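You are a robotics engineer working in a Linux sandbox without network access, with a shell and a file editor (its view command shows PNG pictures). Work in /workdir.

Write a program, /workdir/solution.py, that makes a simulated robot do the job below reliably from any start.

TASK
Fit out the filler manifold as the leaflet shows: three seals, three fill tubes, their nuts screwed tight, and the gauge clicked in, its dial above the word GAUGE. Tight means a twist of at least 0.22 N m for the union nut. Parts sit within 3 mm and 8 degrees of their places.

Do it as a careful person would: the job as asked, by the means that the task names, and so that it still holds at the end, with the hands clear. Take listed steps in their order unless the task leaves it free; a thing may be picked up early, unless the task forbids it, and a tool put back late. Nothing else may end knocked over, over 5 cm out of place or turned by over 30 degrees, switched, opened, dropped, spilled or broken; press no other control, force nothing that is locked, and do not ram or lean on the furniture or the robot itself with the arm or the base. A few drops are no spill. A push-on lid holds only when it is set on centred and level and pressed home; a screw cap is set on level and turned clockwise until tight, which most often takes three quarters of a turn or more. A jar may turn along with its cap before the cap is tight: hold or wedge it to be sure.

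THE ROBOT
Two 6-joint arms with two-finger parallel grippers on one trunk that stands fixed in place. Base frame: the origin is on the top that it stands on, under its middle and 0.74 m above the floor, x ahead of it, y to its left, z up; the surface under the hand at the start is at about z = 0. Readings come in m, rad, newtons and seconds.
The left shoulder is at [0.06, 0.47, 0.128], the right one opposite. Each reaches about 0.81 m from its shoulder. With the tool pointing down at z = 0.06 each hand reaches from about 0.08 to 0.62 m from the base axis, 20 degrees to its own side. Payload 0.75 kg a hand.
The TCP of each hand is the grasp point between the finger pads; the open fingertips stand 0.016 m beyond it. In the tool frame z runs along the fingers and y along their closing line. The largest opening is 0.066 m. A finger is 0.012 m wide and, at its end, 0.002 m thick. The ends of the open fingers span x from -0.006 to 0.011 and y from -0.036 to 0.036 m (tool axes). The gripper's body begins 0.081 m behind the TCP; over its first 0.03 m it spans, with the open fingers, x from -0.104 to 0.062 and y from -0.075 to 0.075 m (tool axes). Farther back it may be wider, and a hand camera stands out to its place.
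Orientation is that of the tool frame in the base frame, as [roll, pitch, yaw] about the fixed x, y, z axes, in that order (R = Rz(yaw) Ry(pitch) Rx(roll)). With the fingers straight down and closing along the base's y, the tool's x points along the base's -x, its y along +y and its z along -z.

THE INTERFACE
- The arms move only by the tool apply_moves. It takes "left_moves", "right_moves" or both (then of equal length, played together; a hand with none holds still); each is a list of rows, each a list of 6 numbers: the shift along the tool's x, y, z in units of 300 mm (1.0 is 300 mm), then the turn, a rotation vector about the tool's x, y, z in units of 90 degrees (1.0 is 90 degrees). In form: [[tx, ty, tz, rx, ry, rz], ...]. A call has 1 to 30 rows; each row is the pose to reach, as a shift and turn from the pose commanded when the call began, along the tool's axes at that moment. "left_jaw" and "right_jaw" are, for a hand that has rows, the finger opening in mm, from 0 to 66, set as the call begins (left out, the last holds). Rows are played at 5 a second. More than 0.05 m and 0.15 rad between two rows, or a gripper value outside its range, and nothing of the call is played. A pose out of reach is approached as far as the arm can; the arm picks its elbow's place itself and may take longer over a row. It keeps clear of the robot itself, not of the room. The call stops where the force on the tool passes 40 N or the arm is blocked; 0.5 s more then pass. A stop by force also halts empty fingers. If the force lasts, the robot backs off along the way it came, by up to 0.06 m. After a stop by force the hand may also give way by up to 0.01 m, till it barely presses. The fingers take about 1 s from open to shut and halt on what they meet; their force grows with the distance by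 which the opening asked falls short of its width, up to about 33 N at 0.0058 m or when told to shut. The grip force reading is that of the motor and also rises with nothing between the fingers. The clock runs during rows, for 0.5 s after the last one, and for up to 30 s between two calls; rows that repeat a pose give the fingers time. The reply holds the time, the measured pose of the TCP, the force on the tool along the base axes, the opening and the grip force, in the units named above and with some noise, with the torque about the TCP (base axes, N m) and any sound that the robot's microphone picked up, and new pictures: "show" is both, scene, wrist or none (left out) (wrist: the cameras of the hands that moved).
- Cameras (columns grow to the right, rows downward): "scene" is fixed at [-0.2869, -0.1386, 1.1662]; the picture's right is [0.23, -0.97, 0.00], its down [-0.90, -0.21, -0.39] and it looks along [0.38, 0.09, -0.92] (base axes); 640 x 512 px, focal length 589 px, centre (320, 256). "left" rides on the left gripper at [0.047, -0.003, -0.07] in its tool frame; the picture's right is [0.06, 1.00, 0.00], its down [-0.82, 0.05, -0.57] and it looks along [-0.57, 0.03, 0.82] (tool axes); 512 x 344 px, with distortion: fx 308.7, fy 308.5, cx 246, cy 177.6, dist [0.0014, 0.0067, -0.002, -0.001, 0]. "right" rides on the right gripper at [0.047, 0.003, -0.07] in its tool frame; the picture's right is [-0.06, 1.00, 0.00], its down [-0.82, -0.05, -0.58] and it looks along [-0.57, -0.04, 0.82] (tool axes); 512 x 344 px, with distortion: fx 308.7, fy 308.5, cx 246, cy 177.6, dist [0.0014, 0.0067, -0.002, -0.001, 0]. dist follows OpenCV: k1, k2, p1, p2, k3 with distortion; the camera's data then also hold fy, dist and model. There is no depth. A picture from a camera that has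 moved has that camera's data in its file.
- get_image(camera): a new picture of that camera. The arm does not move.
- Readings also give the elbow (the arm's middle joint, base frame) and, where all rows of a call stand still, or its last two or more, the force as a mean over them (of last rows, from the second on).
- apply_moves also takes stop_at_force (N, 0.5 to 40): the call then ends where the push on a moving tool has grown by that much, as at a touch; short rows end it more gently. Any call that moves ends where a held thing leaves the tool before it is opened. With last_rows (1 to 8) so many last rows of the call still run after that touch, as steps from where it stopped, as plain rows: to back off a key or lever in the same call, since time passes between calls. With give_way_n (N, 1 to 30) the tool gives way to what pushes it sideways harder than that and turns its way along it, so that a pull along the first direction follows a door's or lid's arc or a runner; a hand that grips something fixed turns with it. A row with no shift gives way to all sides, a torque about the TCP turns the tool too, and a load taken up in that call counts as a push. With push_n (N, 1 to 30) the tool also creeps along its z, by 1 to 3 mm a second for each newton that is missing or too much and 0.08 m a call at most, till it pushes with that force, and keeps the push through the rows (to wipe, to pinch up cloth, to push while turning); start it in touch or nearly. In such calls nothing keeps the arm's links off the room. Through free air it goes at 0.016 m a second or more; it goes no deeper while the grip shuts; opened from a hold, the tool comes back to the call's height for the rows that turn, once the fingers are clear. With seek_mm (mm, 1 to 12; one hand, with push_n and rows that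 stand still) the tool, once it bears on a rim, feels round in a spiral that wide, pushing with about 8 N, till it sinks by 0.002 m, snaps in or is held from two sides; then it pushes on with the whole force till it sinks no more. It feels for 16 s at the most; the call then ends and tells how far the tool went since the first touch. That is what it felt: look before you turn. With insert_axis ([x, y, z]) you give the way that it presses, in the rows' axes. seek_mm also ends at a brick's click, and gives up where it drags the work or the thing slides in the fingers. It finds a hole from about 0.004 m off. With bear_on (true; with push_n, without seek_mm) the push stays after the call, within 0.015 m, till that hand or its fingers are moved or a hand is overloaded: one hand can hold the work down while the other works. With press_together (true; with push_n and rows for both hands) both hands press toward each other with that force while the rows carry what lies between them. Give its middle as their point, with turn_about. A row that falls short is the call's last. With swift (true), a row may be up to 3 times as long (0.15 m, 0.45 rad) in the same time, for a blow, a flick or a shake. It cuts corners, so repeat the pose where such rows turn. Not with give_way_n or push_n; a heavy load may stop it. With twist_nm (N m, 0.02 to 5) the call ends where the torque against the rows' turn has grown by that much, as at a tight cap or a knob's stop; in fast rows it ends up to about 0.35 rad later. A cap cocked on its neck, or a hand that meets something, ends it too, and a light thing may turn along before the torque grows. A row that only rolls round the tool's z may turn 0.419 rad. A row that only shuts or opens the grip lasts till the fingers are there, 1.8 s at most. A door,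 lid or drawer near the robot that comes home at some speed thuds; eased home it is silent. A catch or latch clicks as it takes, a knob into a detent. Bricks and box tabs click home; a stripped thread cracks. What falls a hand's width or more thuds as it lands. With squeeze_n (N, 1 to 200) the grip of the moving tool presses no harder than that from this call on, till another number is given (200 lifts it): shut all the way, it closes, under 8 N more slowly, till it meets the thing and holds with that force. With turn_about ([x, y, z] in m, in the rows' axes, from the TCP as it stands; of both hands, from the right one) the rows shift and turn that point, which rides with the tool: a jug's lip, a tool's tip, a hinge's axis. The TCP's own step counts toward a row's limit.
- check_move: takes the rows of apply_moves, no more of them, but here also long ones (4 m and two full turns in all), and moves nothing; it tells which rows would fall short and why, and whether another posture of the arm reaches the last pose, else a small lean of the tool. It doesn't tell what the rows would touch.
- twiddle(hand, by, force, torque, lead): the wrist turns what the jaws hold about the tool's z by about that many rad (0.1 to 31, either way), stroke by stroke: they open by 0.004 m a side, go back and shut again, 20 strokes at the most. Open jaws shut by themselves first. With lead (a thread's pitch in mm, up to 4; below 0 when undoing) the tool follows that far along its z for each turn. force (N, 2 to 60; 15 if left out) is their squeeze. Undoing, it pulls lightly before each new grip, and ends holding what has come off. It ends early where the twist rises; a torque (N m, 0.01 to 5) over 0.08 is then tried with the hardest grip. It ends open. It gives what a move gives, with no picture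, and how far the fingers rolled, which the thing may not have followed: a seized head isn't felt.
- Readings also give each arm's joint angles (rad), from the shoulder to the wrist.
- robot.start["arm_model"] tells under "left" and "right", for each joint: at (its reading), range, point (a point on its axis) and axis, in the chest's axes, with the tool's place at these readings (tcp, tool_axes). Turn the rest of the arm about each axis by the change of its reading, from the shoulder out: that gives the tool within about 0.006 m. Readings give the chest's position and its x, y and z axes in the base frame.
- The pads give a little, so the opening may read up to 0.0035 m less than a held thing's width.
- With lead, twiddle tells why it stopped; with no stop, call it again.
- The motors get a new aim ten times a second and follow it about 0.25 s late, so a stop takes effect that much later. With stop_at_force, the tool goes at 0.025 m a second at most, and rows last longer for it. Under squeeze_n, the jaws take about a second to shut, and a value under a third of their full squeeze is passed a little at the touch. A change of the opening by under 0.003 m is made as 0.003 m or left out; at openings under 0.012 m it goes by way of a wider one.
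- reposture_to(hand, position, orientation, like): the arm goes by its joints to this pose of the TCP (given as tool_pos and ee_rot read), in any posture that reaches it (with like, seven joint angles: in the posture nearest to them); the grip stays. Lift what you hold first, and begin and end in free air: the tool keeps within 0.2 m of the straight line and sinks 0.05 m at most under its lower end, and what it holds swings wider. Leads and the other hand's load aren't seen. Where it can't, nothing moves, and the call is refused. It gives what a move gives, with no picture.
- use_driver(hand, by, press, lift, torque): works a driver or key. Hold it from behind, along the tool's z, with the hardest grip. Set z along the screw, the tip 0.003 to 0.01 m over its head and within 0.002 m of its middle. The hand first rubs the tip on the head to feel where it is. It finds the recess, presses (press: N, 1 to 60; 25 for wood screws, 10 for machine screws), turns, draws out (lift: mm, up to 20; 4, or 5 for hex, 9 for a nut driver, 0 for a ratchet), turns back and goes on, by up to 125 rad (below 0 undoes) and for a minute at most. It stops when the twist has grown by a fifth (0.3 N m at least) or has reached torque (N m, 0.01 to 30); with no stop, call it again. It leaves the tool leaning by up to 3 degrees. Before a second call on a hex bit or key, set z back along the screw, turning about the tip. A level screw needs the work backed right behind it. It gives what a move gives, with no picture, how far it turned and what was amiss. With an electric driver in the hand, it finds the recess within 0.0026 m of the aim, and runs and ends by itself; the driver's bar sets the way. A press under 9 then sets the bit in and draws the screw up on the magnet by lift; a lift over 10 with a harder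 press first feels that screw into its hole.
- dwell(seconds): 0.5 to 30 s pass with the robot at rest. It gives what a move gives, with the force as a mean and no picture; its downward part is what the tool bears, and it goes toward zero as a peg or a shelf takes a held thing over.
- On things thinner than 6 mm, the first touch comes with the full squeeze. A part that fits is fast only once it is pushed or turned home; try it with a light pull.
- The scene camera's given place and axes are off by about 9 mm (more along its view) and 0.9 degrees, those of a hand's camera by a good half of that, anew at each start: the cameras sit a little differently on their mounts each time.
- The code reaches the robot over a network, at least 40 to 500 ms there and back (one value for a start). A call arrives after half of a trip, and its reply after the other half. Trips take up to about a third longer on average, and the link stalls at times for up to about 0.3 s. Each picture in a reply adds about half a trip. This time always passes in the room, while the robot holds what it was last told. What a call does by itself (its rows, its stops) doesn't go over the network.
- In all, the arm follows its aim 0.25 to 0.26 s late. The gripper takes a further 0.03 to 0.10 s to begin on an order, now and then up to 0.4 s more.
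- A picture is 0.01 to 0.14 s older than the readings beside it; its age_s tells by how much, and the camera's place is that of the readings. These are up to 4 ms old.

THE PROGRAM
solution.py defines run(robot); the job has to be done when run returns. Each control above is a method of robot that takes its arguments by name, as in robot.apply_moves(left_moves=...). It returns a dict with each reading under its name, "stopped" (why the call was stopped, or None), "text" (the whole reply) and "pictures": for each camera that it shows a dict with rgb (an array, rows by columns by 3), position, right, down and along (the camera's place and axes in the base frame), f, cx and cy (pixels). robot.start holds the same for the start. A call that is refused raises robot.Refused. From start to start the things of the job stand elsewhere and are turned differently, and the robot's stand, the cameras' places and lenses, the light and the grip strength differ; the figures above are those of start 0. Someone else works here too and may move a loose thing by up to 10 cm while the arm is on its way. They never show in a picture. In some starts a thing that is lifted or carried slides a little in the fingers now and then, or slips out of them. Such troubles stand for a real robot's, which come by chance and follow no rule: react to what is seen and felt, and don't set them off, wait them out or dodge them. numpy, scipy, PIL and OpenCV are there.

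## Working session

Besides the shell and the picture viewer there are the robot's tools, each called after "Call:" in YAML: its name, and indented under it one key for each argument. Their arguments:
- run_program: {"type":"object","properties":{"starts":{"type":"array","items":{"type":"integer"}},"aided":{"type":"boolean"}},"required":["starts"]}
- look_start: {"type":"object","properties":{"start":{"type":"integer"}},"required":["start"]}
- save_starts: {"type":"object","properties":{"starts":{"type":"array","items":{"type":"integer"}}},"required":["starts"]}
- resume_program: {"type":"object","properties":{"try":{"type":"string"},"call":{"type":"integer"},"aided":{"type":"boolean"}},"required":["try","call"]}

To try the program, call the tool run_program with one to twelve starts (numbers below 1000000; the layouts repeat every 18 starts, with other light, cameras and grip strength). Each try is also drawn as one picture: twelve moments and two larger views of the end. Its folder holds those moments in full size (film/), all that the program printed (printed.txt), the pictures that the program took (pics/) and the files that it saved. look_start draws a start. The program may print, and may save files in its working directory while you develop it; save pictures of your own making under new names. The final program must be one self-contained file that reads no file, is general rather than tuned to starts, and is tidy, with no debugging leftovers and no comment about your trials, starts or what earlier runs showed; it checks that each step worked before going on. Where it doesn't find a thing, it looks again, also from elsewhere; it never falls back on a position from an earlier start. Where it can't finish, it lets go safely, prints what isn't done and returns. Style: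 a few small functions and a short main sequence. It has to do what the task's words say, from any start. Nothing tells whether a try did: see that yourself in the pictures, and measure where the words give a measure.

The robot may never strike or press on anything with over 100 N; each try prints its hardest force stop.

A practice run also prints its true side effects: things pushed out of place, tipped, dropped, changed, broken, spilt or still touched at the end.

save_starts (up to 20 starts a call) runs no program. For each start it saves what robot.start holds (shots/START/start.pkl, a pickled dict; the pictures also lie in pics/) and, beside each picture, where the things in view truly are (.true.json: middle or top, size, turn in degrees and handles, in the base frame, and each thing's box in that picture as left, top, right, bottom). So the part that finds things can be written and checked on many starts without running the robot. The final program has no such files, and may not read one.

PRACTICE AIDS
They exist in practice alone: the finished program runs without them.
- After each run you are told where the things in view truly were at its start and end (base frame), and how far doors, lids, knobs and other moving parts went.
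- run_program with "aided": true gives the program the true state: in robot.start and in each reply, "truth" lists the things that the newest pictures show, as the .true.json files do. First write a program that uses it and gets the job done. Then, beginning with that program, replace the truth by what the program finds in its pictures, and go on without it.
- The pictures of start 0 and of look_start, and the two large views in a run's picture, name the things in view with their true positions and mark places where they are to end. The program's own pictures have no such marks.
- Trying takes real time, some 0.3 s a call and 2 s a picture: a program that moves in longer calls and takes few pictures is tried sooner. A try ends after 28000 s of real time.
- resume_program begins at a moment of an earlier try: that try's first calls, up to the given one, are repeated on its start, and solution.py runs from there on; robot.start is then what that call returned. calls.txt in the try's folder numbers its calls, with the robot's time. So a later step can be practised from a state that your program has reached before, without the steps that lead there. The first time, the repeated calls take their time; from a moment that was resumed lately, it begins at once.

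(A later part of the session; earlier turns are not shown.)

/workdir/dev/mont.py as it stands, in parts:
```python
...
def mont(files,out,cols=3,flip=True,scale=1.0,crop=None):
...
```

Call:
run_program:
  starts: [0,6,7]
  aided: true

```text
start 0: the program ran to its end; ended at 171 s after 64 calls; force stops 0; side effects: none; picture: runs/004_start0/film.png
truly, at the start (base frame, m): tube seal middle [0.374, -0.033, 0.005], turned 160.0 degrees; fill tube middle [0.135, 0.26, 0.089], turned -90.0 degrees; tube seal middle [0.085, -0.097, 0.005], turned 148.0 degrees; fill tube middle [0.2, 0.26, 0.089], turned -90.0 degrees; tube seal middle [0.102, -0.197, 0.005], turned 59.0 degrees; fill tube middle [0.265, 0.26, 0.089], turned -90.0 degrees; union nut middle [0.091, -0.31, 0.012], turned -39.0 degrees; union nut middle [0.201, -0.285, 0.012], turned -139.0 degrees; union nut middle [0.015, -0.246, 0.012], turned 47.0 degrees; pressure gauge middle [0.275, -0.48, 0.012], turned 135.0 degrees; leaflet middle [0.462, -0.394, 0.133], turned -89.0 degrees
truly, at the end (base frame, m): tube seal middle [0.374, -0.033, 0.005], turned 160.0 degrees; fill tube middle [0.135, 0.26, 0.089], turned -90.0 degrees; tube seal middle [0.085, -0.097, 0.005], turned 148.0 degrees; fill tube middle [0.2, 0.26, 0.089], turned -90.0 degrees; tube seal middle [0.102, -0.197, 0.005], turned 59.0 degrees; fill tube middle [0.265, 0.26, 0.089], turned -90.0 degrees; union nut middle [0.091, -0.31, 0.012], turned -39.0 degrees; union nut middle [0.201, -0.285, 0.012], turned -139.0 degrees; union nut middle [0.015, -0.246, 0.012], turned 47.0 degrees; pressure gauge middle [0.275, -0.48, 0.012], turned 135.0 degrees; leaflet middle [0.462, -0.394, 0.133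], turned -89.0 degrees
  ] err mm [ 0.5 -0.3 -6.7] rot err [ 1.7  -0.43  0.2 ] F [  4.8 -12.9   4.5] w 0.066 None
L15 t 121.8 cmd [0.1982 0.062  0.2619] err mm [-0.1  0.8 -4.9] rot err [ 0.97 -0.36 -0.21] F [-5.8 12.6 -8.5] w 0.066 None
L16 t 123.9 cmd [0.1655 0.1003 0.2491] err mm [ 0.2 -1.7 -8.1] rot err [ 1.55 -0.02 -0.09] F [  5.5 -11.3   5.4] w 0.066 None
L17 t 127.2 cmd [0.21   0.0385 0.2093] err mm [-1.5  3.4 -5.6] rot err [ 1.49 -0.2  -0.16] F [-5.1 10.5 -3.5] w 0.066 None
L18 t 130.5 cmd [0.1592 0.0294 0.2503] err mm [ 1.5  1.2 -6.8] rot err [ 1.12 -0.53  0.08] F [-3.3 11.5 -6.7] w 0.066 None
L19 t 132.2 cmd [0.1864 0.0666 0.2465] err mm [-0.6  0.4 -4.5] rot err [ 0.99 -0.33  0.02] F [-5.6 12.5 -7.3] w 0.066 None
 t 134.9 cmd [0.35 0.25 0.3 ] err mm [ 2.  -1.8 -5.1] rot err [1.   1.09 0.37] F [ 0.7  0.5 -6.6] w 0.066 None
 t 137.1 cmd [0.36 0.2  0.12] err mm [1.6 1.8 2.7] rot err [ 0.68 -0.29 -0.1 ] F [-0.6 -0.2  4. ] w 0.066 None
LJ66 t 139.2 cmd [0.36 0.2  0.12] err mm [1.5 1.9 2.2] rot err [ 0.73 -0.23 -0.17] F [-0.6  0.2  3.5] w 0.066 None
LJ50 t 141.7 cmd [0.36 0.2  0.12] err mm [2.  1.6 0.5] rot err [ 0.57 -0.41 -0.24] F [ 4.3 -3.   2.9] w 0.05 None
LJ36 t 144.2 cmd [0.36 0.2  0.12] err mm [0.9 2.1 0.2] rot err [ 0.79 -0.   -0.31] F [-9.2  4.5 -1.2] w 0.036 None
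LJ24 t 146.7 cmd [0.36 0.2  0.12] err mm [ 1.3  2.4 -0.1] rot err [ 0.68 -0.   -0.22] F [ 1.9 -1.1  2.4] w 0.024 None
LJ12 t 149.2 cmd [0.36 0.2  0.12] err mm [ 1.8  1.5 -0.2] rot err [ 0.46 -0.12 -0.2 ] F [-3.   1.2  1. ] w 0.012 None
LJ0 t 151.8 cmd [0.36 0.2  0.12] err mm [ 1.8  1.6 -0.3] rot err [ 0.46 -0.12 -0.2 ] F [-3.5  0.9  1. ] w 0.0 None
 t 155.7 cmd [ 0.2  -0.35  0.12] err mm [ 98.6 -26.9  -3.9] rot err [ 1.21 -2.11 15.62] F [0.2 1.2 5.5] w 0.066 None
RJ66 t 157.9 cmd [ 0.2  -0.35  0.12] err mm [ 98.3 -27.1  -4.2] rot err [ 1.08 -2.02 15.59] F [0.5 0.4 4.2] w 0.066 None
RJ50 t 160.4 cmd [ 0.2  -0.35  0.12] err mm [ 98.5 -27.2  -4.3] rot err [ 0.71 -2.28 16.02] F [1.  0.8 2.5] w 0.05 None
RJ36 t 162.9 cmd [ 0.2  -0.35  0.12] err mm [ 98.2 -27.1  -4.7] rot err [ 0.7  -2.18 15.92] F [2.2 1.4 3.8] w 0.036 None
RJ24 t 165.4 cmd [ 0.2  -0.35  0.12] err mm [ 98.  -27.3  -4.9] rot err [ 0.7  -2.18 15.92] F [1.4 1.5 1.5] w 0.024 None
RJ12 t 167.9 cmd [ 0.2  -0.35  0.12] err mm [ 97.9 -27.3  -5.1] rot err [ 0.7  -2.18 15.98] F [-1.6  0.   2. ] w 0.012 None
RJ0 t 170.4 cmd [ 0.2  -0.35  0.12] err mm [ 97.8 -27.4  -5.2] rot err [ 0.69 -2.12 15.96] F [-0.8 -1.4  2.3] w 0.0 None
real time 141.44594430923462

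start 6: the program ran to its end; ended at 155 s after 64 calls; force stops 0; side effects: none; picture: runs/004_start6/film.png
truly, at the start (base frame, m): tube seal middle [0.225, 0.19, 0.005], turned 21.0 degrees; fill tube middle [0.135, 0.26, 0.089], turned -90.0 degrees; tube seal middle [0.093, -0.041, 0.005], turned 106.0 degrees; fill tube middle [0.2, 0.26, 0.089], turned -90.0 degrees; tube seal middle [0.1, -0.223, 0.005], turned -170.0 degrees; fill tube middle [0.265, 0.26, 0.089], turned -90.0 degrees; union nut middle [0.082, -0.141, 0.012], turned 62.0 degrees; union nut middle [0.327, 0.054, 0.012], turned 61.0 degrees; union nut middle [0.33, -0.3, 0.012], turned -10.0 degrees; pressure gauge middle [0.285, -0.208, 0.015], turned -58.0 degrees; leaflet middle [0.509, -0.386, 0.133], turned -88.0 degrees
truly, at the end (base frame, m): tube seal middle [0.225, 0.19, 0.005], turned 21.0 degrees; fill tube middle [0.135, 0.26, 0.089], turned -90.0 degrees; tube seal middle [0.093, -0.041, 0.005], turned 106.0 degrees; fill tube middle [0.2, 0.26, 0.089], turned -90.0 degrees; tube seal middle [0.1, -0.223, 0.005], turned -170.0 degrees; fill tube middle [0.265, 0.26, 0.089], turned -90.0 degrees; union nut middle [0.082, -0.141, 0.012], turned 62.0 degrees; union nut middle [0.327, 0.054, 0.012], turned 61.0 degrees; pressure gauge middle [0.285, -0.208, 0.015], turned -58.0 degrees; leaflet middle [0.509, -0.386, 0.133], turned -88.0 degrees
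7 -2.  -8.2] rot err [ 1.59 -0.09  0.2 ] F [  6.4 -12.    3.6] w 0.0659 None
L15 t 111.0 cmd [0.1982 0.062  0.2619] err mm [ 0.9  1.9 -3.3] rot err [ 1.05 -0.44 -0.22] F [-3.   6.9 -2.3] w 0.0659 None
L16 t 112.8 cmd [0.1655 0.1003 0.2491] err mm [ 1.1 -1.7 -6.7] rot err [ 1.39  0.04 -0.16] F [  4.7 -11.    5.3] w 0.0659 None
L17 t 115.9 cmd [0.21   0.0385 0.2093] err mm [-0.6  2.8 -4.6] rot err [ 1.2  -0.31 -0.13] F [-2.9  6.9 -2.5] w 0.0659 None
L18 t 118.9 cmd [0.1592 0.0294 0.2503] err mm [ 0.6  1.8 -5.8] rot err [ 0.92 -0.58 -0.04] F [-3.  10.8 -6.6] w 0.0659 None
L19 t 120.5 cmd [0.1864 0.0666 0.2465] err mm [-0.4  0.9 -5.2] rot err [ 0.66 -0.39 -0.05] F [-2.5  8.  -2.6] w 0.0659 None
 t 122.9 cmd [0.35 0.25 0.3 ] err mm [-0.1 -0.4 -8.7] rot err [1.12 0.97 0.08] F [ 0.7 -0.2 -7.1] w 0.0659 None
 t 124.9 cmd [0.36 0.2  0.12] err mm [0.5 2.  1.4] rot err [ 0.57 -0.52 -0.3 ] F [-1.9  1.8  3.5] w 0.0659 None
LJ66 t 126.9 cmd [0.36 0.2  0.12] err mm [0.6 2.  1.1] rot err [ 0.57 -0.4  -0.23] F [-2.4  0.9  2.9] w 0.0659 None
LJ50 t 129.3 cmd [0.36 0.2  0.12] err mm [0.3 2.  0. ] rot err [ 0.57 -0.12 -0.12] F [-6.6  3.7 -0.3] w 0.05 None
LJ36 t 131.5 cmd [0.36 0.2  0.12] err mm [ 0.4  2.2 -0.1] rot err [ 0.68 -0.12 -0.15] F [-3.8  3.7  0.9] w 0.036 None
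LJ24 t 133.8 cmd [0.36 0.2  0.12] err mm [ 0.5  2.  -0.2] rot err [ 0.57 -0.12 -0.24] F [-3.4  1.5  1.5] w 0.0241 None
LJ12 t 136.0 cmd [0.36 0.2  0.12] err mm [ 0.6  2.  -0.3] rot err [ 0.68 -0.12 -0.04] F [-3.3  3.3  0.4] w 0.0119 None
LJ0 t 138.3 cmd [0.36 0.2  0.12] err mm [ 0.7  2.1 -0.5] rot err [ 0.57 -0.12 -0.24] F [ 0.8 -1.3  2.4] w 0.0 None
 t 141.9 cmd [ 0.2  -0.35  0.12] err mm [ 90.7 -28.1  -5.5] rot err [ 0.96 -2.26 14.12] F [1.  1.3 5.8] w 0.0659 None
RJ66 t 143.9 cmd [ 0.2  -0.35  0.12] err mm [ 90.5 -28.2  -5.8] rot err [ 0.89 -2.16 14.25] F [ 0.7 -0.2  4.4] w 0.0659 None
RJ50 t 146.2 cmd [ 0.2  -0.35  0.12] err mm [ 90.3 -27.7  -6.4] rot err [ 0.9  -2.16 14.31] F [2.3 2.2 3.8] w 0.05 None
RJ36 t 148.4 cmd [ 0.2  -0.35  0.12] err mm [ 90.  -28.2  -7.2] rot err [ 0.85 -2.22 14.5 ] F [3.2 1.7 3.8] w 0.036 None
RJ24 t 150.7 cmd [ 0.2  -0.35  0.12] err mm [ 89.8 -28.4  -7.5] rot err [ 0.77 -2.06 14.56] F [3.9 2.3 2.7] w 0.0241 None
RJ12 t 152.9 cmd [ 0.2  -0.35  0.12] err mm [ 89.3 -28.2  -7.7] rot err [ 0.79 -2.17 14.6 ] F [0.6 0.3 0.8] w 0.0119 None
RJ0 t 155.2 cmd [ 0.2  -0.35  0.12] err mm [ 89.5 -28.7  -8. ] rot err [ 0.89 -2.1  14.58] F [1.8 2.  1.5] w 0.0 None
real time 131.98791694641113

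start 7: the program ran to its end; ended at 174 s after 64 calls; force stops 0; side effects: none; picture: runs/004_start7/film.png
truly, at the start (base frame, m): tube seal middle [0.385, 0.088, 0.005], turned 171.0 degrees; fill tube middle [0.135, 0.26, 0.089], turned -90.0 degrees; tube seal middle [0.104, -0.196, 0.005], turned 41.0 degrees; fill tube middle [0.2, 0.26, 0.089], turned -90.0 degrees; tube seal middle [0.37, 0.036, 0.005], turned 127.0 degrees; fill tube middle [0.265, 0.26, 0.089], turned -90.0 degrees; union nut middle [0.083, -0.134, 0.012], turned 59.0 degrees; union nut middle [0.339, -0.131, 0.012], turned -138.0 degrees; union nut middle [0.025, -0.265, 0.012], turned -154.0 degrees; pressure gauge middle [0.338, -0.318, 0.012], turned -121.0 degrees; leaflet middle [0.511, -0.382, 0.133], turned -86.0 degrees
truly, at the end (base frame, m): tube seal middle [0.385, 0.088, 0.005], turned 171.0 degrees; fill tube middle [0.135, 0.26, 0.089], turned -90.0 degrees; tube seal middle [0.104, -0.196, 0.005], turned 41.0 degrees; fill tube middle [0.2, 0.26, 0.089], turned -90.0 degrees; tube seal middle [0.37, 0.036, 0.005], turned 127.0 degrees; fill tube middle [0.265, 0.26, 0.089], turned -90.0 degrees; union nut middle [0.083, -0.134, 0.012], turned 59.0 degrees; union nut middle [0.339, -0.131, 0.012], turned -138.0 degrees; union nut middle [0.025, -0.265, 0.012], turned -154.0 degrees; pressure gauge middle [0.338, -0.318, 0.012], turned -121.0 degrees; leaflet middle [0.511, -0.382, 0.133], turned -86.0 degrees
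 ] rot err [ 1.7  -0.09  0.2 ] F [  5.9 -12.5   2.8] w 0.066 None
L15 t 123.8 cmd [0.1982 0.062  0.2619] err mm [-2.2  1.4 -3. ] rot err [ 0.96 -0.52 -0.22] F [-3.8  8.9 -4.9] w 0.066 None
L16 t 125.9 cmd [0.1655 0.1003 0.2491] err mm [ 0.2 -1.1 -7. ] rot err [ 1.64  0.07 -0.04] F [  4.4 -12.1   5. ] w 0.066 None
L17 t 129.3 cmd [0.21   0.0385 0.2093] err mm [-1.4  3.2 -4.7] rot err [ 1.31 -0.2  -0.16] F [-3.8  6.2 -1.3] w 0.066 None
L18 t 132.6 cmd [0.1592 0.0294 0.2503] err mm [ 1.3  3.9 -6.3] rot err [ 1.19 -0.68 -0.08] F [-3.7 12.5 -5.7] w 0.066 None
L19 t 134.4 cmd [0.1864 0.0666 0.2465] err mm [-1.3  1.6 -5.1] rot err [ 0.87 -0.65  0.14] F [-5.1 12.9 -6.9] w 0.066 None
 t 137.1 cmd [0.35 0.25 0.3 ] err mm [ 2.  -0.1 -5.5] rot err [1.01 0.8  0.03] F [-0.3  0.6 -6. ] w 0.066 None
 t 139.3 cmd [0.36 0.2  0.12] err mm [-0.1 -0.7  1.6] rot err [ 0.41 -0.63 -0.18] F [ 1.7 -1.   4.3] w 0.066 None
LJ66 t 141.5 cmd [0.36 0.2  0.12] err mm [-0.2 -0.6  1.1] rot err [ 0.46 -0.52 -0.08] F [ 0.2 -0.7  4.3] w 0.066 None
LJ50 t 144.1 cmd [0.36 0.2  0.12] err mm [-0.4 -0.9  0.2] rot err [ 0.46 -0.29 -0.02] F [-5.3  3.1  0.1] w 0.0499 None
LJ36 t 146.6 cmd [0.36 0.2  0.12] err mm [-0.5 -0.8 -0.1] rot err [ 0.46 -0.29 -0.02] F [ 0.  -0.4  1.4] w 0.036 None
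LJ24 t 149.2 cmd [0.36 0.2  0.12] err mm [-0.6 -0.9 -0.4] rot err [ 0.57 -0.18 -0.12] F [-0.5  0.2  0.8] w 0.024 None
LJ12 t 151.7 cmd [0.36 0.2  0.12] err mm [-0.5 -0.9 -0.6] rot err [ 0.57 -0.18 -0.12] F [-4.4  2.5  0.2] w 0.012 None
LJ0 t 154.3 cmd [0.36 0.2  0.12] err mm [-0.6 -0.8 -0.9] rot err [ 0.57 -0.18 -0.12] F [-0.8  0.5  1.4] w 0.0 None
 t 158.2 cmd [ 0.2  -0.35  0.12] err mm [ 93.3 -27.1  -5.4] rot err [ 1.21 -2.23 15.03] F [0.8 0.4 4.3] w 0.066 None
RJ66 t 160.4 cmd [ 0.2  -0.35  0.12] err mm [ 93.1 -27.2  -5.7] rot err [ 1.09 -2.19 15.01] F [ 0.2 -0.1  4.3] w 0.066 None
RJ50 t 163.0 cmd [ 0.2  -0.35  0.12] err mm [ 93.2 -27.   -6.2] rot err [ 1.08 -2.14 14.88] F [-1.9 -0.3  2.8] w 0.0499 None
RJ36 t 165.5 cmd [ 0.2  -0.35  0.12] err mm [ 93.6 -26.8  -6.5] rot err [ 1.09 -2.24 15.03] F [-0.4 -1.3  3.3] w 0.036 None
RJ24 t 168.1 cmd [ 0.2  -0.35  0.12] err mm [ 93.  -26.7  -7. ] rot err [ 1.09 -2.24 14.8 ] F [ 0.6 -0.1  3.2] w 0.024 None
RJ12 t 170.7 cmd [ 0.2  -0.35  0.12] err mm [ 92.8 -26.9  -7.1] rot err [ 0.96 -2.04 15.36] F [-0.6 -0.3 -0.3] w 0.012 None
RJ0 t 173.2 cmd [ 0.2  -0.35  0.12] err mm [ 93.  -27.1  -7.4] rot err [ 1.07 -1.97 15.34] F [1.5 1.6 1.8] w 0.0 None
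real time 139.51344895362854
```

```bash
cd /workdir; ls runs; tail -n1 runs/*/printed.txt
```

```text
002_start13
003_start0
004_start0
004_start6
004_start7
==> runs/003_start0/printed.txt <==
 t 43.7 cmd [0.2  0.32 0.16] err mm [1.4 1.  2.2] rot err [ 0.29 -0.61  0.07] F [ 1.1 -0.1  3.5] w 0.066 None

==> runs/004_start0/printed.txt <==
real time 141.44594430923462

==> runs/004_start6/printed.txt <==
real time 131.98791694641113

==> runs/004_start7/printed.txt <==
real time 139.51344895362854
```

```bash
cd /workdir; cat > dev/kin.py <<'EOF'
import numpy as np, pickle, cv2
from scipy.spatial.transform import Rotation as Rot
def rotv(v): return cv2.Rodrigues(np.asarray(v,float))[0]
def logr(R): return Rot.from_matrix(R).as_rotvec()
def pose(R,p):
    T=np.eye(4); T[:3,:3]=R; T[:3,3]=p; return T
def inv(T): return pose(T[:3,:3].T,-T[:3,:3].T@T[:3,3])
def tool_T(r,h): return pose(Rot.from_euler('xyz',r[h+'_ee_rot']).as_matrix(),r[h+'_tool_pos'])
def cam_T(p):
    R=np.array([p['right'],p['down'],p['along']]).T; U,_,V=np.linalg.svd(R); return pose(U@V,p['position'])
def load(d): return pickle.load(open(d+'/log.pkl','rb'))
def project(pic,Pc):
    x=Pc[...,0]/Pc[...,2]; y=Pc[...,1]/Pc[...,2]
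    k1,k2,p1,p2,k3=pic.get('dist',np.zeros(5)); r2=x*x+y*y; g=1+k1*r2+k2*r2*r2+k3*r2**3
    xd=x*g+2*p1*x*y+p2*(r2+2*x*x); yd=y*g+p1*(r2+2*y*y)+2*p2*x*y
    return np.stack([pic['f']*xd+pic['cx'],pic.get('fy',pic['f'])*yd+pic['cy']],-1)
def ray(pic,uv):
    K=np.array([[pic['f'],0,pic['cx']],[0,pic.get('fy',pic['f']),pic['cy']],[0,0,1.]])
    n=cv2.undistortPoints(np.array(uv,float).reshape(-1,1,2),K,np.array(pic.get('dist',np.zeros(5)),float)).reshape(-1,2)
    return np.c_[n,np.ones(len(n))]
def app(T,P): return P@T[:3,:3].T+T[:3,3]
def fk(q,side):
    # canonical chain; returns tool pose, joint points and axes
    s=side
    pts=[];axs=[]
    T=pose(np.eye(3),[0.06,0.47*s,0.128])
    def J(T,ax,a):
        pts.append(T[:3,3].copy()); axs.append(T[:3,:3]@ax); return T@pose(rotv(np.array(ax,float)*a),np.zeros(3))
    T=J(T,[0,0,-s],q[0]); T=J(T,[0,1,0],q[1])
    T=T@pose(np.eye(3),[0.05955,0,0.3]); T=J(T,[0,1,0],q[2]-np.pi/2)
    T=T@pose(np.eye(3),[0.3,0,0]); T=J(T,[-s,0,0],q[3]); T=J(T,[0,1,0],q[4]); T=J(T,[-s,0,0],q[5])
    T=T@pose(np.array([[0,0,1],[0,1,0],[-1,0,0.]]),[0.1997,0,0])
    return T,np.array(pts),np.array(axs)
def Q(r,h): return np.delete(np.array(r[h+'_joint angles']),2)
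EOF
python3 -c "
import sys; sys.path.insert(0,'dev')
from kin import *
np.set_printoptions(precision=4,suppress=True,linewidth=150)
L=load('runs/004_start0')
for tag,r in L[::5]:
    for h,s in (('left',1),('right',-1)):
        if r.get('hand',h)!=h: continue
        T,_,_=fk(Q(r,h),s); M=tool_T(r,h)
        print(h,Q(r,h),(T[:3,3]-M[:3,3])*1e3,np.degrees(logr(T[:3,:3]@M[:3,:3].T)), (inv(M)@cam_T(r['pictures'][h]))[:3,3] if h in r['pictures'] else '')
for s in range(18):
    r=pickle.load(open(f'shots/{s}/start.pkl','rb'))
    print(s,[( (inv(tool_T(r,h))@cam_T(r['pictures'][h]))[:3,3], np.degrees(logr((inv(tool_T(r,h))@cam_T(r['pictures'][h]))[:3,:3]))) for h in ('left','right')], r['pictures']['left']['cx'])
"

```

```text
left [ 0.002 -0.325  1.552 -0.002  1.929 -0.003] [-0.4924 -0.3064 -0.1498] [ 0.0147  0.1382 -0.0407] [ 0.0468 -0.003  -0.0703]
right [ 0.29  -0.297  1.51   0.     1.939  0.29 ] [ 0.1115  0.1361 -0.2328] [-0.0792  0.0558  0.0912] [ 0.0474  0.001  -0.0699]
right [ 1.307 -0.038  1.674 -0.208  1.532 -0.246] [0.3829 0.2874 0.3601] [ 0.0173 -0.0824  0.1068] [ 0.0489  0.0031 -0.0701]
right [ 1.314 -0.267  1.826 -0.243  1.599 -0.246] [-0.2177 -0.3925 -0.4883] [-0.2126  0.1379 -0.0145] [ 0.0489  0.0032 -0.0701]
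right [ 1.424  0.206  1.321 -0.209  1.805  1.107] [ 0.0548 -0.21    0.6432] [-0.0106 -0.013  -0.0697] [ 0.0484  0.0012 -0.0701]
right [ 0.827 -0.065  1.866  0.192  1.347 -0.707] [ 0.3515 -0.2448 -0.3305] [-0.0558 -0.0001 -0.081 ] [ 0.0488  0.003  -0.0701]
right [ 1.203  0.169  1.471 -0.002  1.459 -0.298] [ 0.2874 -0.0815  0.1469] [-0.1103 -0.0398  0.0483] [ 0.0488  0.0031 -0.0701]
left [1.288 0.002 1.524 0.024 1.449 0.504] [ 0.3848  0.5202 -0.3635] [ 0.1389  0.0246 -0.0817] [ 0.047  -0.0024 -0.0704]
left [1.26  0.173 1.517 0.101 1.15  0.443] [-0.0974  0.1788 -0.2696] [ 0.1077  0.0164 -0.0777] [ 0.047  -0.0024 -0.0705]
left [ 1.103 -0.087  1.679  0.122  1.312 -0.487] [0.0806 0.033  0.0237] [ 0.0345 -0.0111 -0.1392] [ 0.0469 -0.0021 -0.0704]
left [1.147 0.225 1.194 0.211 1.688 0.356] [-0.0527  0.189   0.2839] [ 0.0511 -0.0261 -0.1005] [ 0.0466 -0.0025 -0.0706]
left [ 0.651  0.07   1.26  -0.002  1.838  0.656] [-0.2568  0.0391  0.113 ] [ 0.0029  0.0424 -0.0525] 
left [0.63  0.384 1.442 0.194 1.607 0.606] [ 0.422  -0.0047  0.5517] [-0.1083 -0.0064 -0.0207] [ 0.0469 -0.0027 -0.0709]
right [ 0.63  -0.218  2.238 -0.356  1.229 -1.075] [-0.1143 -0.1437 -0.118 ] [-0.0855  0.1331  0.0004] [ 0.0487  0.0037 -0.0695]
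0 [(array([ 0.0468, -0.003 , -0.0703]), array([-28.1486, -26.4914,  83.6116])), (array([ 0.0474,  0.001 , -0.0699]), array([-26.9464, -28.642 ,  90.1822]))] 246.0
1 [(array([ 0.0472, -0.0035, -0.0706]), array([-28.1626, -26.4777,  83.4534])), (array([ 0.0492,  0.0031, -0.07  ]), array([-26.9753, -28.5693,  90.0826]))] 246.0
2 [(array([ 0.0485, -0.0035, -0.0699]), array([-28.0904, -26.4169,  83.666 ])), (array([ 0.0486,  0.0036, -0.0698]), array([-26.8612, -28.5552,  90.2617]))] 246.0
3 [(array([ 0.0468, -0.003 , -0.0707]), array([-28.077 , -26.3872,  83.5685])), (array([ 0.0489,  0.0018, -0.07  ]), array([-26.8867, -28.3703,  90.1563]))] 246.0
4 [(array([ 0.0483, -0.0026, -0.0696]), array([-28.0645, -26.6041,  83.5811])), (array([ 0.0462,  0.0018, -0.0697]), array([-26.7965, -28.6339,  90.1515]))] 246.0
5 [(array([ 0.0479, -0.0029, -0.0706]), array([-28.1545, -26.5695,  83.6167])), (array([ 0.0472,  0.0047, -0.0704]), array([-26.9501, -28.5939,  90.3237]))] 246.0
6 [(array([ 0.0475, -0.0029, -0.0702]), array([-28.1664, -26.392 ,  83.5843])), (array([ 0.0457,  0.0036, -0.0705]), array([-26.9368, -28.4196,  90.1895]))] 246.0
7 [(array([ 0.0477, -0.0028, -0.0706]), array([-28.1915, -26.529 ,  83.6966])), (array([ 0.0468,  0.0046, -0.0701]), array([-26.9654, -28.6059,  90.2618]))] 246.0
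8 [(array([ 0.0475, -0.003 , -0.0705]), array([-28.2033, -26.475 ,  83.5576])), (array([ 0.0476,  0.0048, -0.0703]), array([-26.9843, -28.4476,  90.2042]))] 246.0
9 [(array([ 0.0475, -0.0024, -0.0706]), array([-28.0165, -26.335 ,  83.6106])), (array([ 0.0457,  0.0032, -0.0702]), array([-26.8066, -28.4258,  90.2012]))] 246.0
10 [(array([ 0.0473, -0.0025, -0.0707]), array([-28.1339, -26.4545,  83.6776])), (array([ 0.0454,  0.0028, -0.0702]), array([-26.9407, -28.5485,  90.1439]))] 246.0
11 [(array([ 0.0475, -0.0028, -0.0703]), array([-28.0858, -26.4382,  83.5644])), (array([ 0.0465,  0.0044, -0.0699]), array([-26.8953, -28.5541,  90.095 ]))] 246.0
12 [(array([ 0.0476, -0.003 , -0.0703]), array([-27.9993, -26.5541,  83.6067])), (array([ 0.0477,  0.004 , -0.0702]), array([-26.8797, -28.4963,  90.1644]))] 246.0
13 [(array([ 0.0473, -0.0031, -0.0706]), array([-28.1596, -26.4056,  83.7174])), (array([ 0.0486,  0.0018, -0.0702]), array([-26.8919, -28.4954,  90.3742]))] 246.0
14 [(array([ 0.0472, -0.0032, -0.0703]), array([-28.1452, -26.3586,  83.6194])), (array([ 0.0486,  0.0042, -0.0701]), array([-26.9725, -28.4965,  90.2302]))] 246.0
15 [(array([ 0.0476, -0.0032, -0.0704]), array([-27.9772, -26.5875,  83.6109])), (array([ 0.0475,  0.0042, -0.07  ]), array([-26.7123, -28.6446,  90.1892]))] 246.0
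16 [(array([ 0.0474, -0.0023, -0.0706]), array([-28.0362, -26.4338,  83.7554])), (array([ 0.0454,  0.0037, -0.0702]), array([-26.7779, -28.5341,  90.3194]))] 246.0
17 [(array([ 0.0475, -0.0025, -0.0701]), array([-28.0615, -26.5345,  83.4233])), (array([ 0.0458,  0.0039, -0.0703]), array([-26.8342, -28.5639,  90.061 ]))] 246.0
```

```bash
cd /workdir; python3 -c "
import sys; sys.path.insert(0,'dev')
from kin import *; from mont import mont
L=dict(load('runs/004_start6'))
ims=[]
for t in ['R0','R1','R2','R3','R4','R5','R6','R7','L0','L1','L2','L3','L4','L5','L6','L7']:
    im=L[t]['pictures'][L[t]['hand']]['rgb'][::-1,::-1,::-1].copy(); cv2.putText(im,t,(5,15),0,0.5,(0,255,255),1); ims.append(im)
mont(ims,'v/m.png',4,scale=0.9)
"
```

```text
(no output)
```

View /workdir/v/m.png

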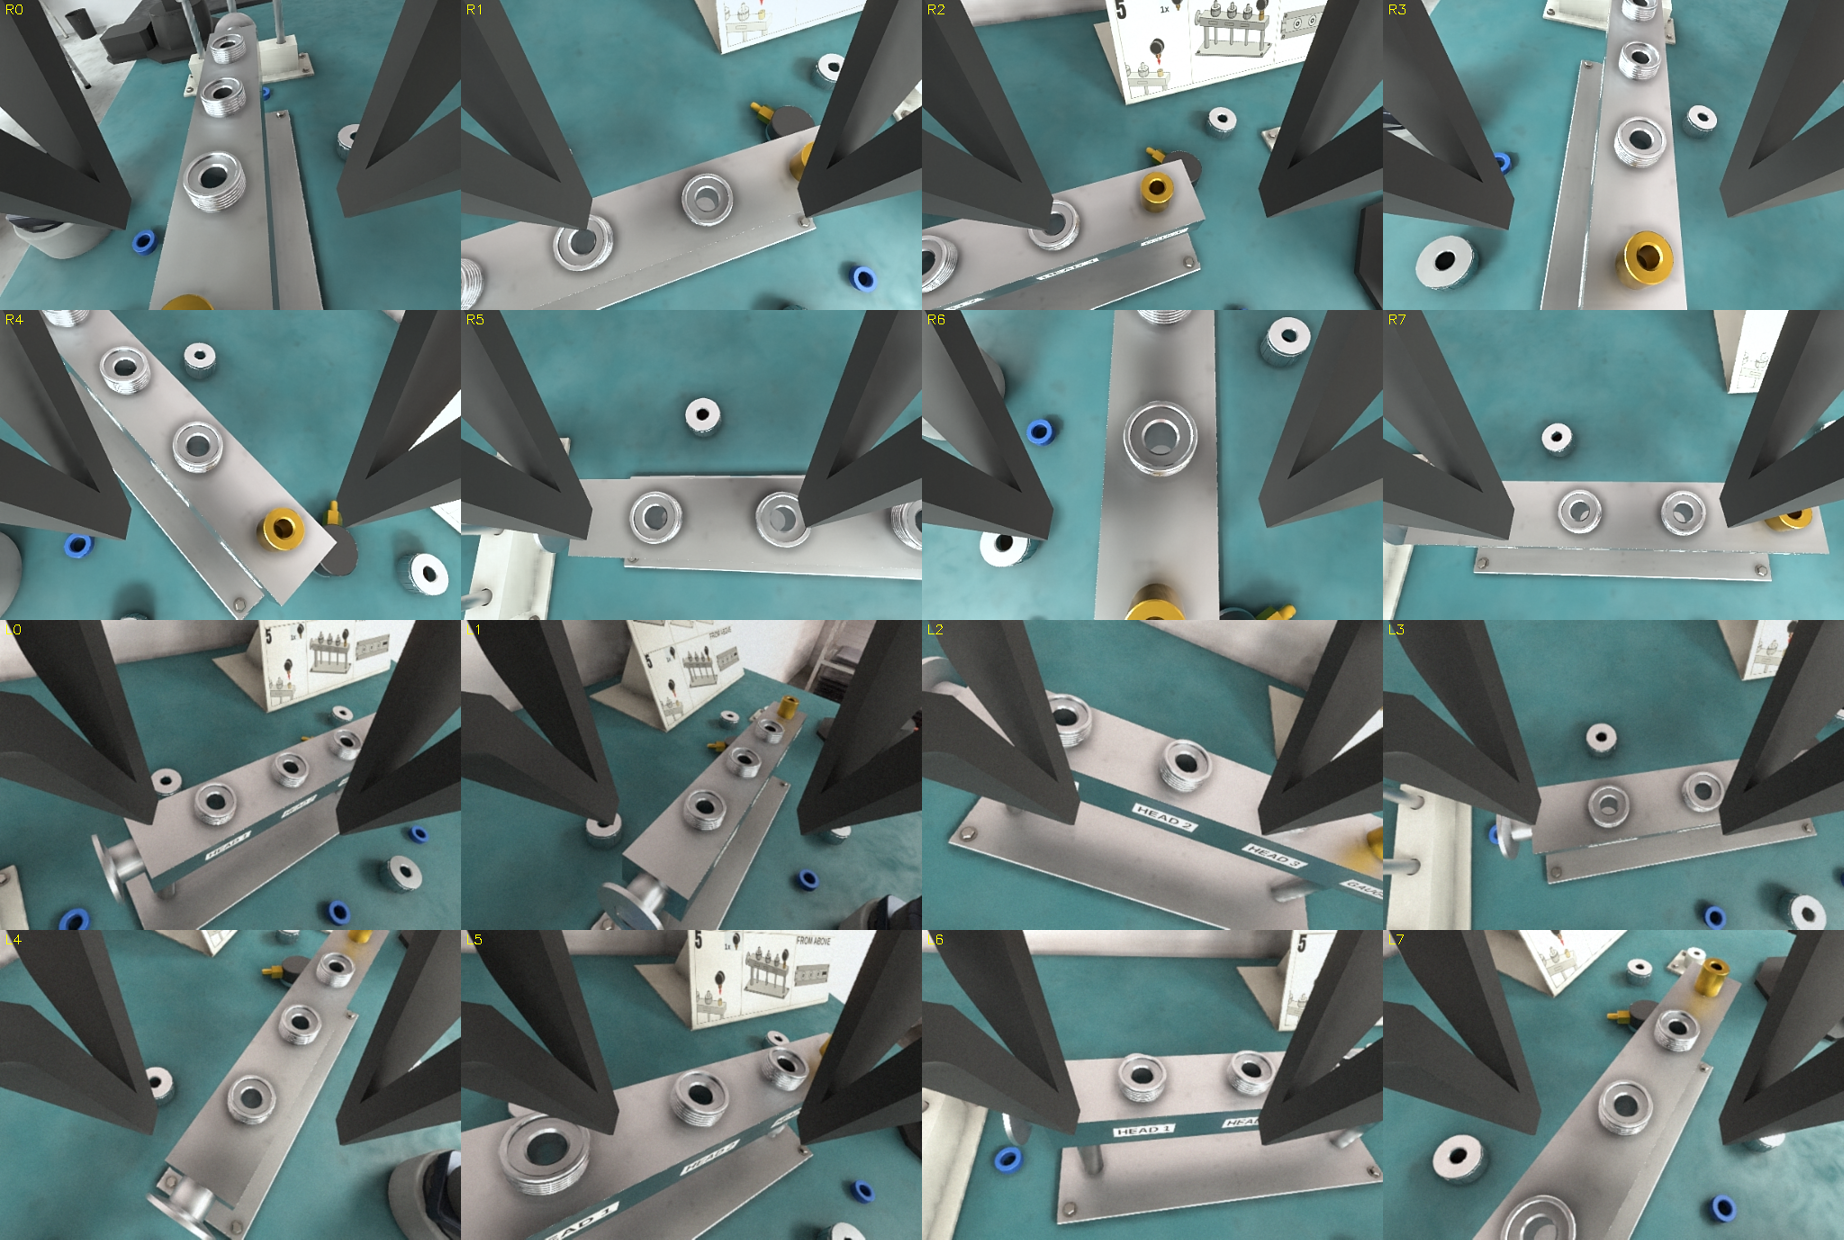

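```bash
cd /workdir; cat > dev/tri.py <<'EOF'
import sys; sys.path.insert(0,'dev')
from kin import *
import json
from scipy.optimize import least_squares
np.set_printoptions(precision=4,suppress=True,linewidth=150)
def pic(n): 
    p=json.load(open(f'runs/003_start0/pics/{n}.json')); return p
def uv(x,y,ox,oy): return (511.5-((x-ox+.5)/1.25-.5)-.5, 343.5-((y-oy+.5)/1.25-.5)-.5)
obs={
'002_right':((0,0),dict(TFR=(460,214),TNR=(482,291),PNR=(462,394),PNL=(10,421),P3=(289,250),S=(422,231),P1=(8,265),seal1=(259,186),nut=(563,327),BNR=(446,380),BNL=(28,405))),
'003_right':((640,0),dict(PNR=(1229,403),P3=(1057,203),P2=(863,213),seal1=(947,156),BNR=(1207,384),BNL=(680,414))),
'005_right':((0,430),dict(TFR=(468,598),TNR=(515,737),S=(398,615),seal1=(198,588),nut=(618,785))),
'007_right':((640,430),dict(TNR=(1116,621),TBR=(1100,672),S=(1020,519),PNR=(1089,801),BNR=(1068,782),nut=(1227,714),P3=(814,558))),
'008_right':((1280,430),dict(TFR=(1707,484),TNR=(1721,599),PNR=(1695,691),P3=(1449,545),S=(1641,514),seal1=(1464,441),seal2=(1551,819),seal3=(1701,781),nut=(1894,791),BNR=(1679,677))),
'009_right':((0,860),dict(TNR=(473,1162),TBR=(465,1218),S=(384,1079),P3=(219,1112),P2=(35,1122))),
}
known=dict(seal1=(0.374,-0.033,0.01),seal2=(0.085,-0.097,0.01),seal3=(0.102,-0.197,0.01),nut=(0.201,-0.285,0.024))
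names=sorted({k for o in obs.values() for k in o[1]}-set(known))
def res(x,pr=False):
    P=dict(zip(names,x[:3*len(names)].reshape(-1,3))); P.update({k:np.array(v) for k,v in known.items()})
    d=x[3*len(names):].reshape(-1,6); out=[]
    for i,(n,(o,pts)) in enumerate(obs.items()):
        p=pic(n); e=d[0]+d[i+1]; T=cam_T(p)@pose(rotv(e[:3]),e[3:])
        for k,v in pts.items(): out+=list(project(p,app(inv(T),P[k]))-uv(*v,*o))
        out+=list(d[i+1]/np.array([.01,.01,.01,.002,.002,.002]))
    out+=list(d[0]/np.array([.05,.05,.05,.01,.01,.01]))
    out+=[(P['PNL'][2]-P['PNR'][2])*1e3,(P['P1'][2]-P['P3'][2])*1e3,(P['P2'][2]-P['P3'][2])*1e3,(P['TFR'][2]-P['TNR'][2])*1e3]
    if pr:
        for k in names: print(k,P[k])
        print(np.degrees(d[:,:3]),d[:,3:]*1e3,np.std(out))
    return np.array(out)
x0=np.r_[np.tile([0.22,-0.1,0.08],len(names)),np.zeros(6*(len(obs)+1))]
res(least_squares(res,x0).x,True)
EOF
python3 dev/tri.py
```

```text
BNL [0.2201 0.1401 0.0735]
BNR [ 0.1785 -0.1864 -0.043 ]
P1 [0.3176 0.1112 0.126 ]
P2 [0.3041 0.0008 0.1289]
P3 [ 0.2959 -0.0893  0.126 ]
PNL [ 0.1861  0.2735 -0.0523]
PNR [ 0.162  -0.2005 -0.0523]
S [ 0.3061 -0.1693  0.1163]
TBR [ 0.2407 -0.1967  0.0908]
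TFR [ 0.3141 -0.1947  0.1085]
TNR [ 0.2618 -0.2033  0.1052]
[[24.4512  6.3763  5.1273]
 [-1.7367 -1.9762  1.6554]
 [-2.4238  0.8358  3.0396]
 [ 4.2324 -1.0787  1.9733]
 [-0.4013 -3.5784  1.9456]
 [-0.9221 10.2398 -9.6427]
 [ 2.2295 -4.1872  1.2338]] [[ -6.1765 124.5909  52.943 ]
 [  1.9271  27.1423   1.4953]
 [  3.5718  -4.0937  -0.533 ]
 [  8.2962   5.8291  -7.4983]
 [  9.9335 -14.5783  -9.9796]
 [-30.4934  16.2506  -5.5595]
 [  6.5178 -25.5664  24.1928]] 9.103062134858558
```

```bash
cd /workdir; cat >> dev/tri.py <<'EOF'
for n,(o,pts) in obs.items():
    p=pic(n)
    for k in pts:
        if k in known: print(n,p['position'],k,project(p,app(inv(cam_T(p)),np.array(known[k]))),uv(*pts[k],*o))
EOF
python3 dev/tri.py | tail -9; cat runs/003_start0/pics/002_right.json
```

```text
002_right [0.1103, -0.1182, 0.3263] nut [89.0621 81.016 ] (60.69999999999999, 81.5)
003_right [0.1297, -0.0615, 0.2647] seal1 [288.9116 221.9352] (265.5, 218.3)
005_right [0.1537, -0.1467, 0.2348] seal1 [380.5463 224.0235] (352.7, 216.7)
005_right [0.1537, -0.1467, 0.2348] nut [50.9783 60.5587] (16.69999999999999, 59.10000000000002)
007_right [0.115, -0.1471, 0.2344] nut [ 72.9649 113.7744] (41.5, 115.9)
008_right [0.146, -0.1501, 0.2804] seal1 [388.2069 346.0844] (363.9, 334.3)
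008_right [0.146, -0.1501, 0.2804] seal2 [318.6866  36.8998] (294.3, 31.899999999999977)
008_right [0.146, -0.1501, 0.2804] seal3 [198.5735  67.1294] (174.3, 62.30000000000001)
008_right [0.146, -0.1501, 0.2804] nut [105.0542 190.9006] (19.899999999999977, 54.30000000000001)
{"position": [0.1103, -0.1182, 0.3263], "right": [0.0599, 0.998, -0.0188], "down": [0.8132, -0.0378, 0.5808], "along": [0.579, -0.0501, -0.8138], "f": 308.7, "cx": 246.0, "cy": 177.6, "fy": 308.5, "dist": [0.0014, 0.0067, -0.002, -0.001, 0], "model": "radial", "age_s": 0.13}
```

```bash
cd /workdir; sed -i 's/nut=(1894,791),//' dev/tri.py; python3 dev/tri.py | head -19
```

```text
BNL [0.1699 0.1276 0.0159]
BNR [ 0.1707 -0.1887  0.0131]
P1 [0.2145 0.0669 0.1496]
P2 [ 0.2122 -0.0115  0.1501]
P3 [ 0.2128 -0.0868  0.1496]
PNL [0.1611 0.1412 0.0098]
PNR [ 0.1608 -0.1991  0.0098]
S [ 0.2136 -0.1569  0.1606]
TBR [ 0.1817 -0.1848  0.1155]
TFR [ 0.2382 -0.1875  0.1373]
TNR [ 0.1883 -0.1871  0.1374]
[[-0.4577  3.1077  1.0925]
 [ 0.1957  0.0969  0.216 ]
 [-0.0477  0.0516  0.0205]
 [-0.1516 -0.0119  0.0239]
 [ 0.1439  0.1779 -0.0461]
 [-0.3996 -0.1497 -0.2707]
 [ 0.241  -0.0406  0.1001]] [[ 6.9133 -0.0875 -5.6555]
 [-0.7633  1.4001  0.1094]
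```

```bash
cd /workdir; python3 -c "
import sys; sys.path.insert(0,'dev')
from kin import *; from mont import mont
L=dict(load('runs/004_start6'))
def f(t): return L[t]['pictures'][L[t]['hand']]['rgb'][::-1,::-1,::-1]
def g(n): return cv2.imread(f'runs/003_start0/pics/{n}.png')[::-1,::-1]
def c(im,x,y,h=60): return im[max(0,y-h):max(0,y-h)+2*h,max(0,x-h):max(0,x-h)+2*h].copy()
ims=[c(f('R6'),265,142),c(f('R0'),238,200),c(f('L5'),95,250),c(g('009_right'),40,220),c(g('005_right'),318,165),c(g('016_right'),303,236,65)[5:-5,5:-5],c(g('019_right'),307,245),c(g('025_left'),295,55),c(g('013_right'),300,255),c(g('012_right'),200,235),c(g('019_right'),150,200),c(g('019_right'),380,200)]
mont(ims,'v/m.png',4,scale=4)
"
```

```text
(no output)
```

View /workdir/v/m.png

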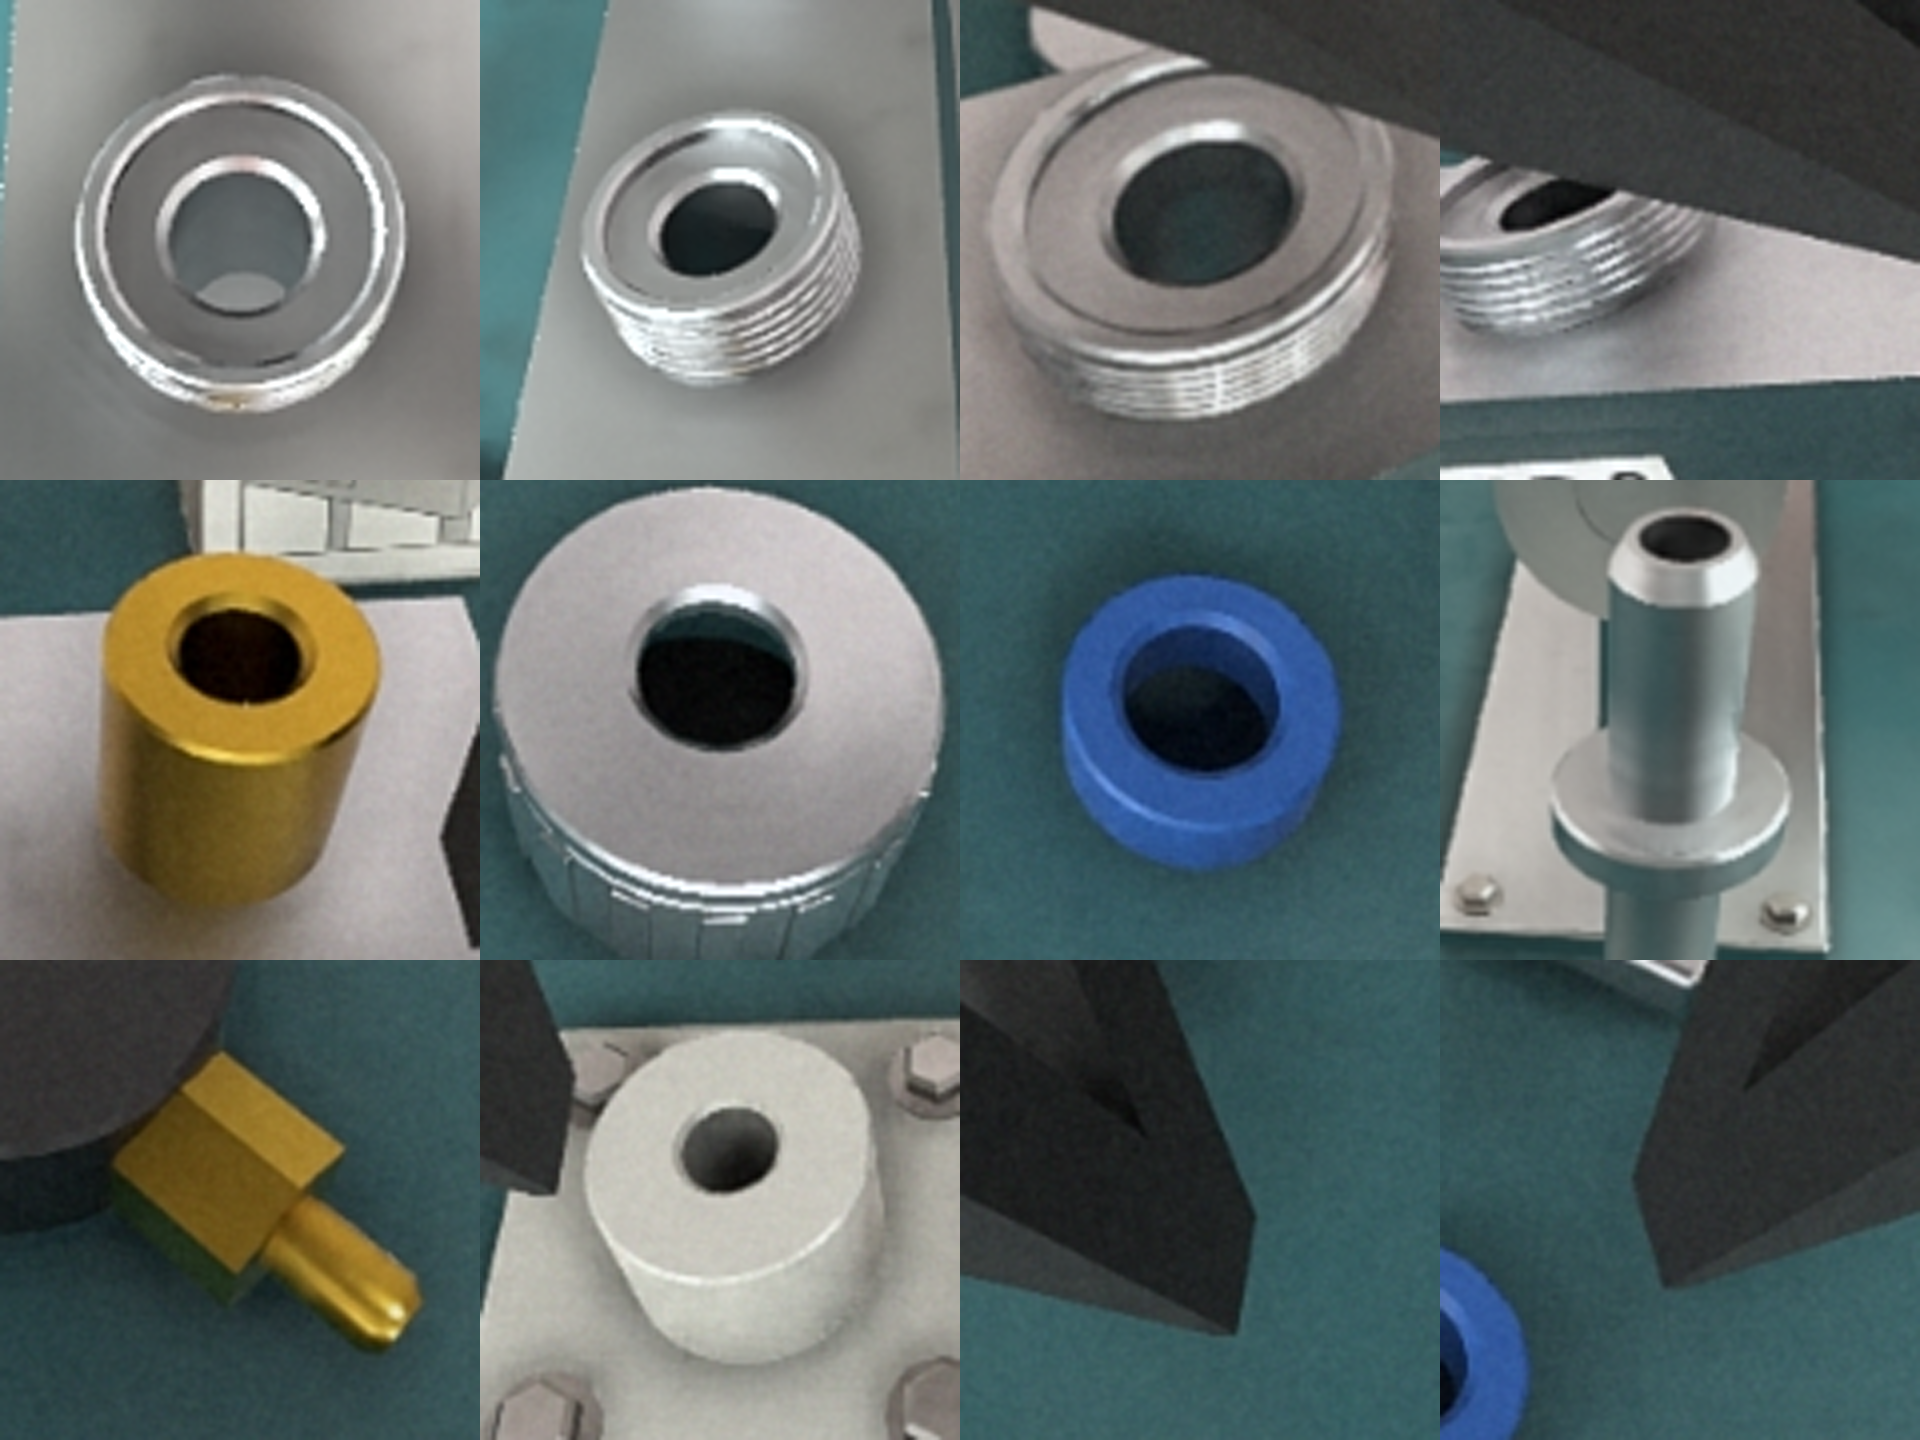

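```bash
cd /workdir; python3 -c "
import sys; sys.path.insert(0,'dev')
from kin import *; from mont import mont
L=dict(load('runs/004_start6'))
ims=[]
for t in ['LJ66','LJ36','LJ24','LJ12','LJ0','RJ66','RJ36','RJ24','RJ0']:
    im=L[t]['pictures'][L[t]['hand']]['rgb'][:,:,::-1].copy(); im=(255*(im/255.)**0.7).astype(np.uint8); cv2.putText(im,t,(5,15),0,0.5,(0,255,255),1); ims.append(im)
mont(ims,'v/m.png',3,scale=1)
"
```

```text
(no output)
```

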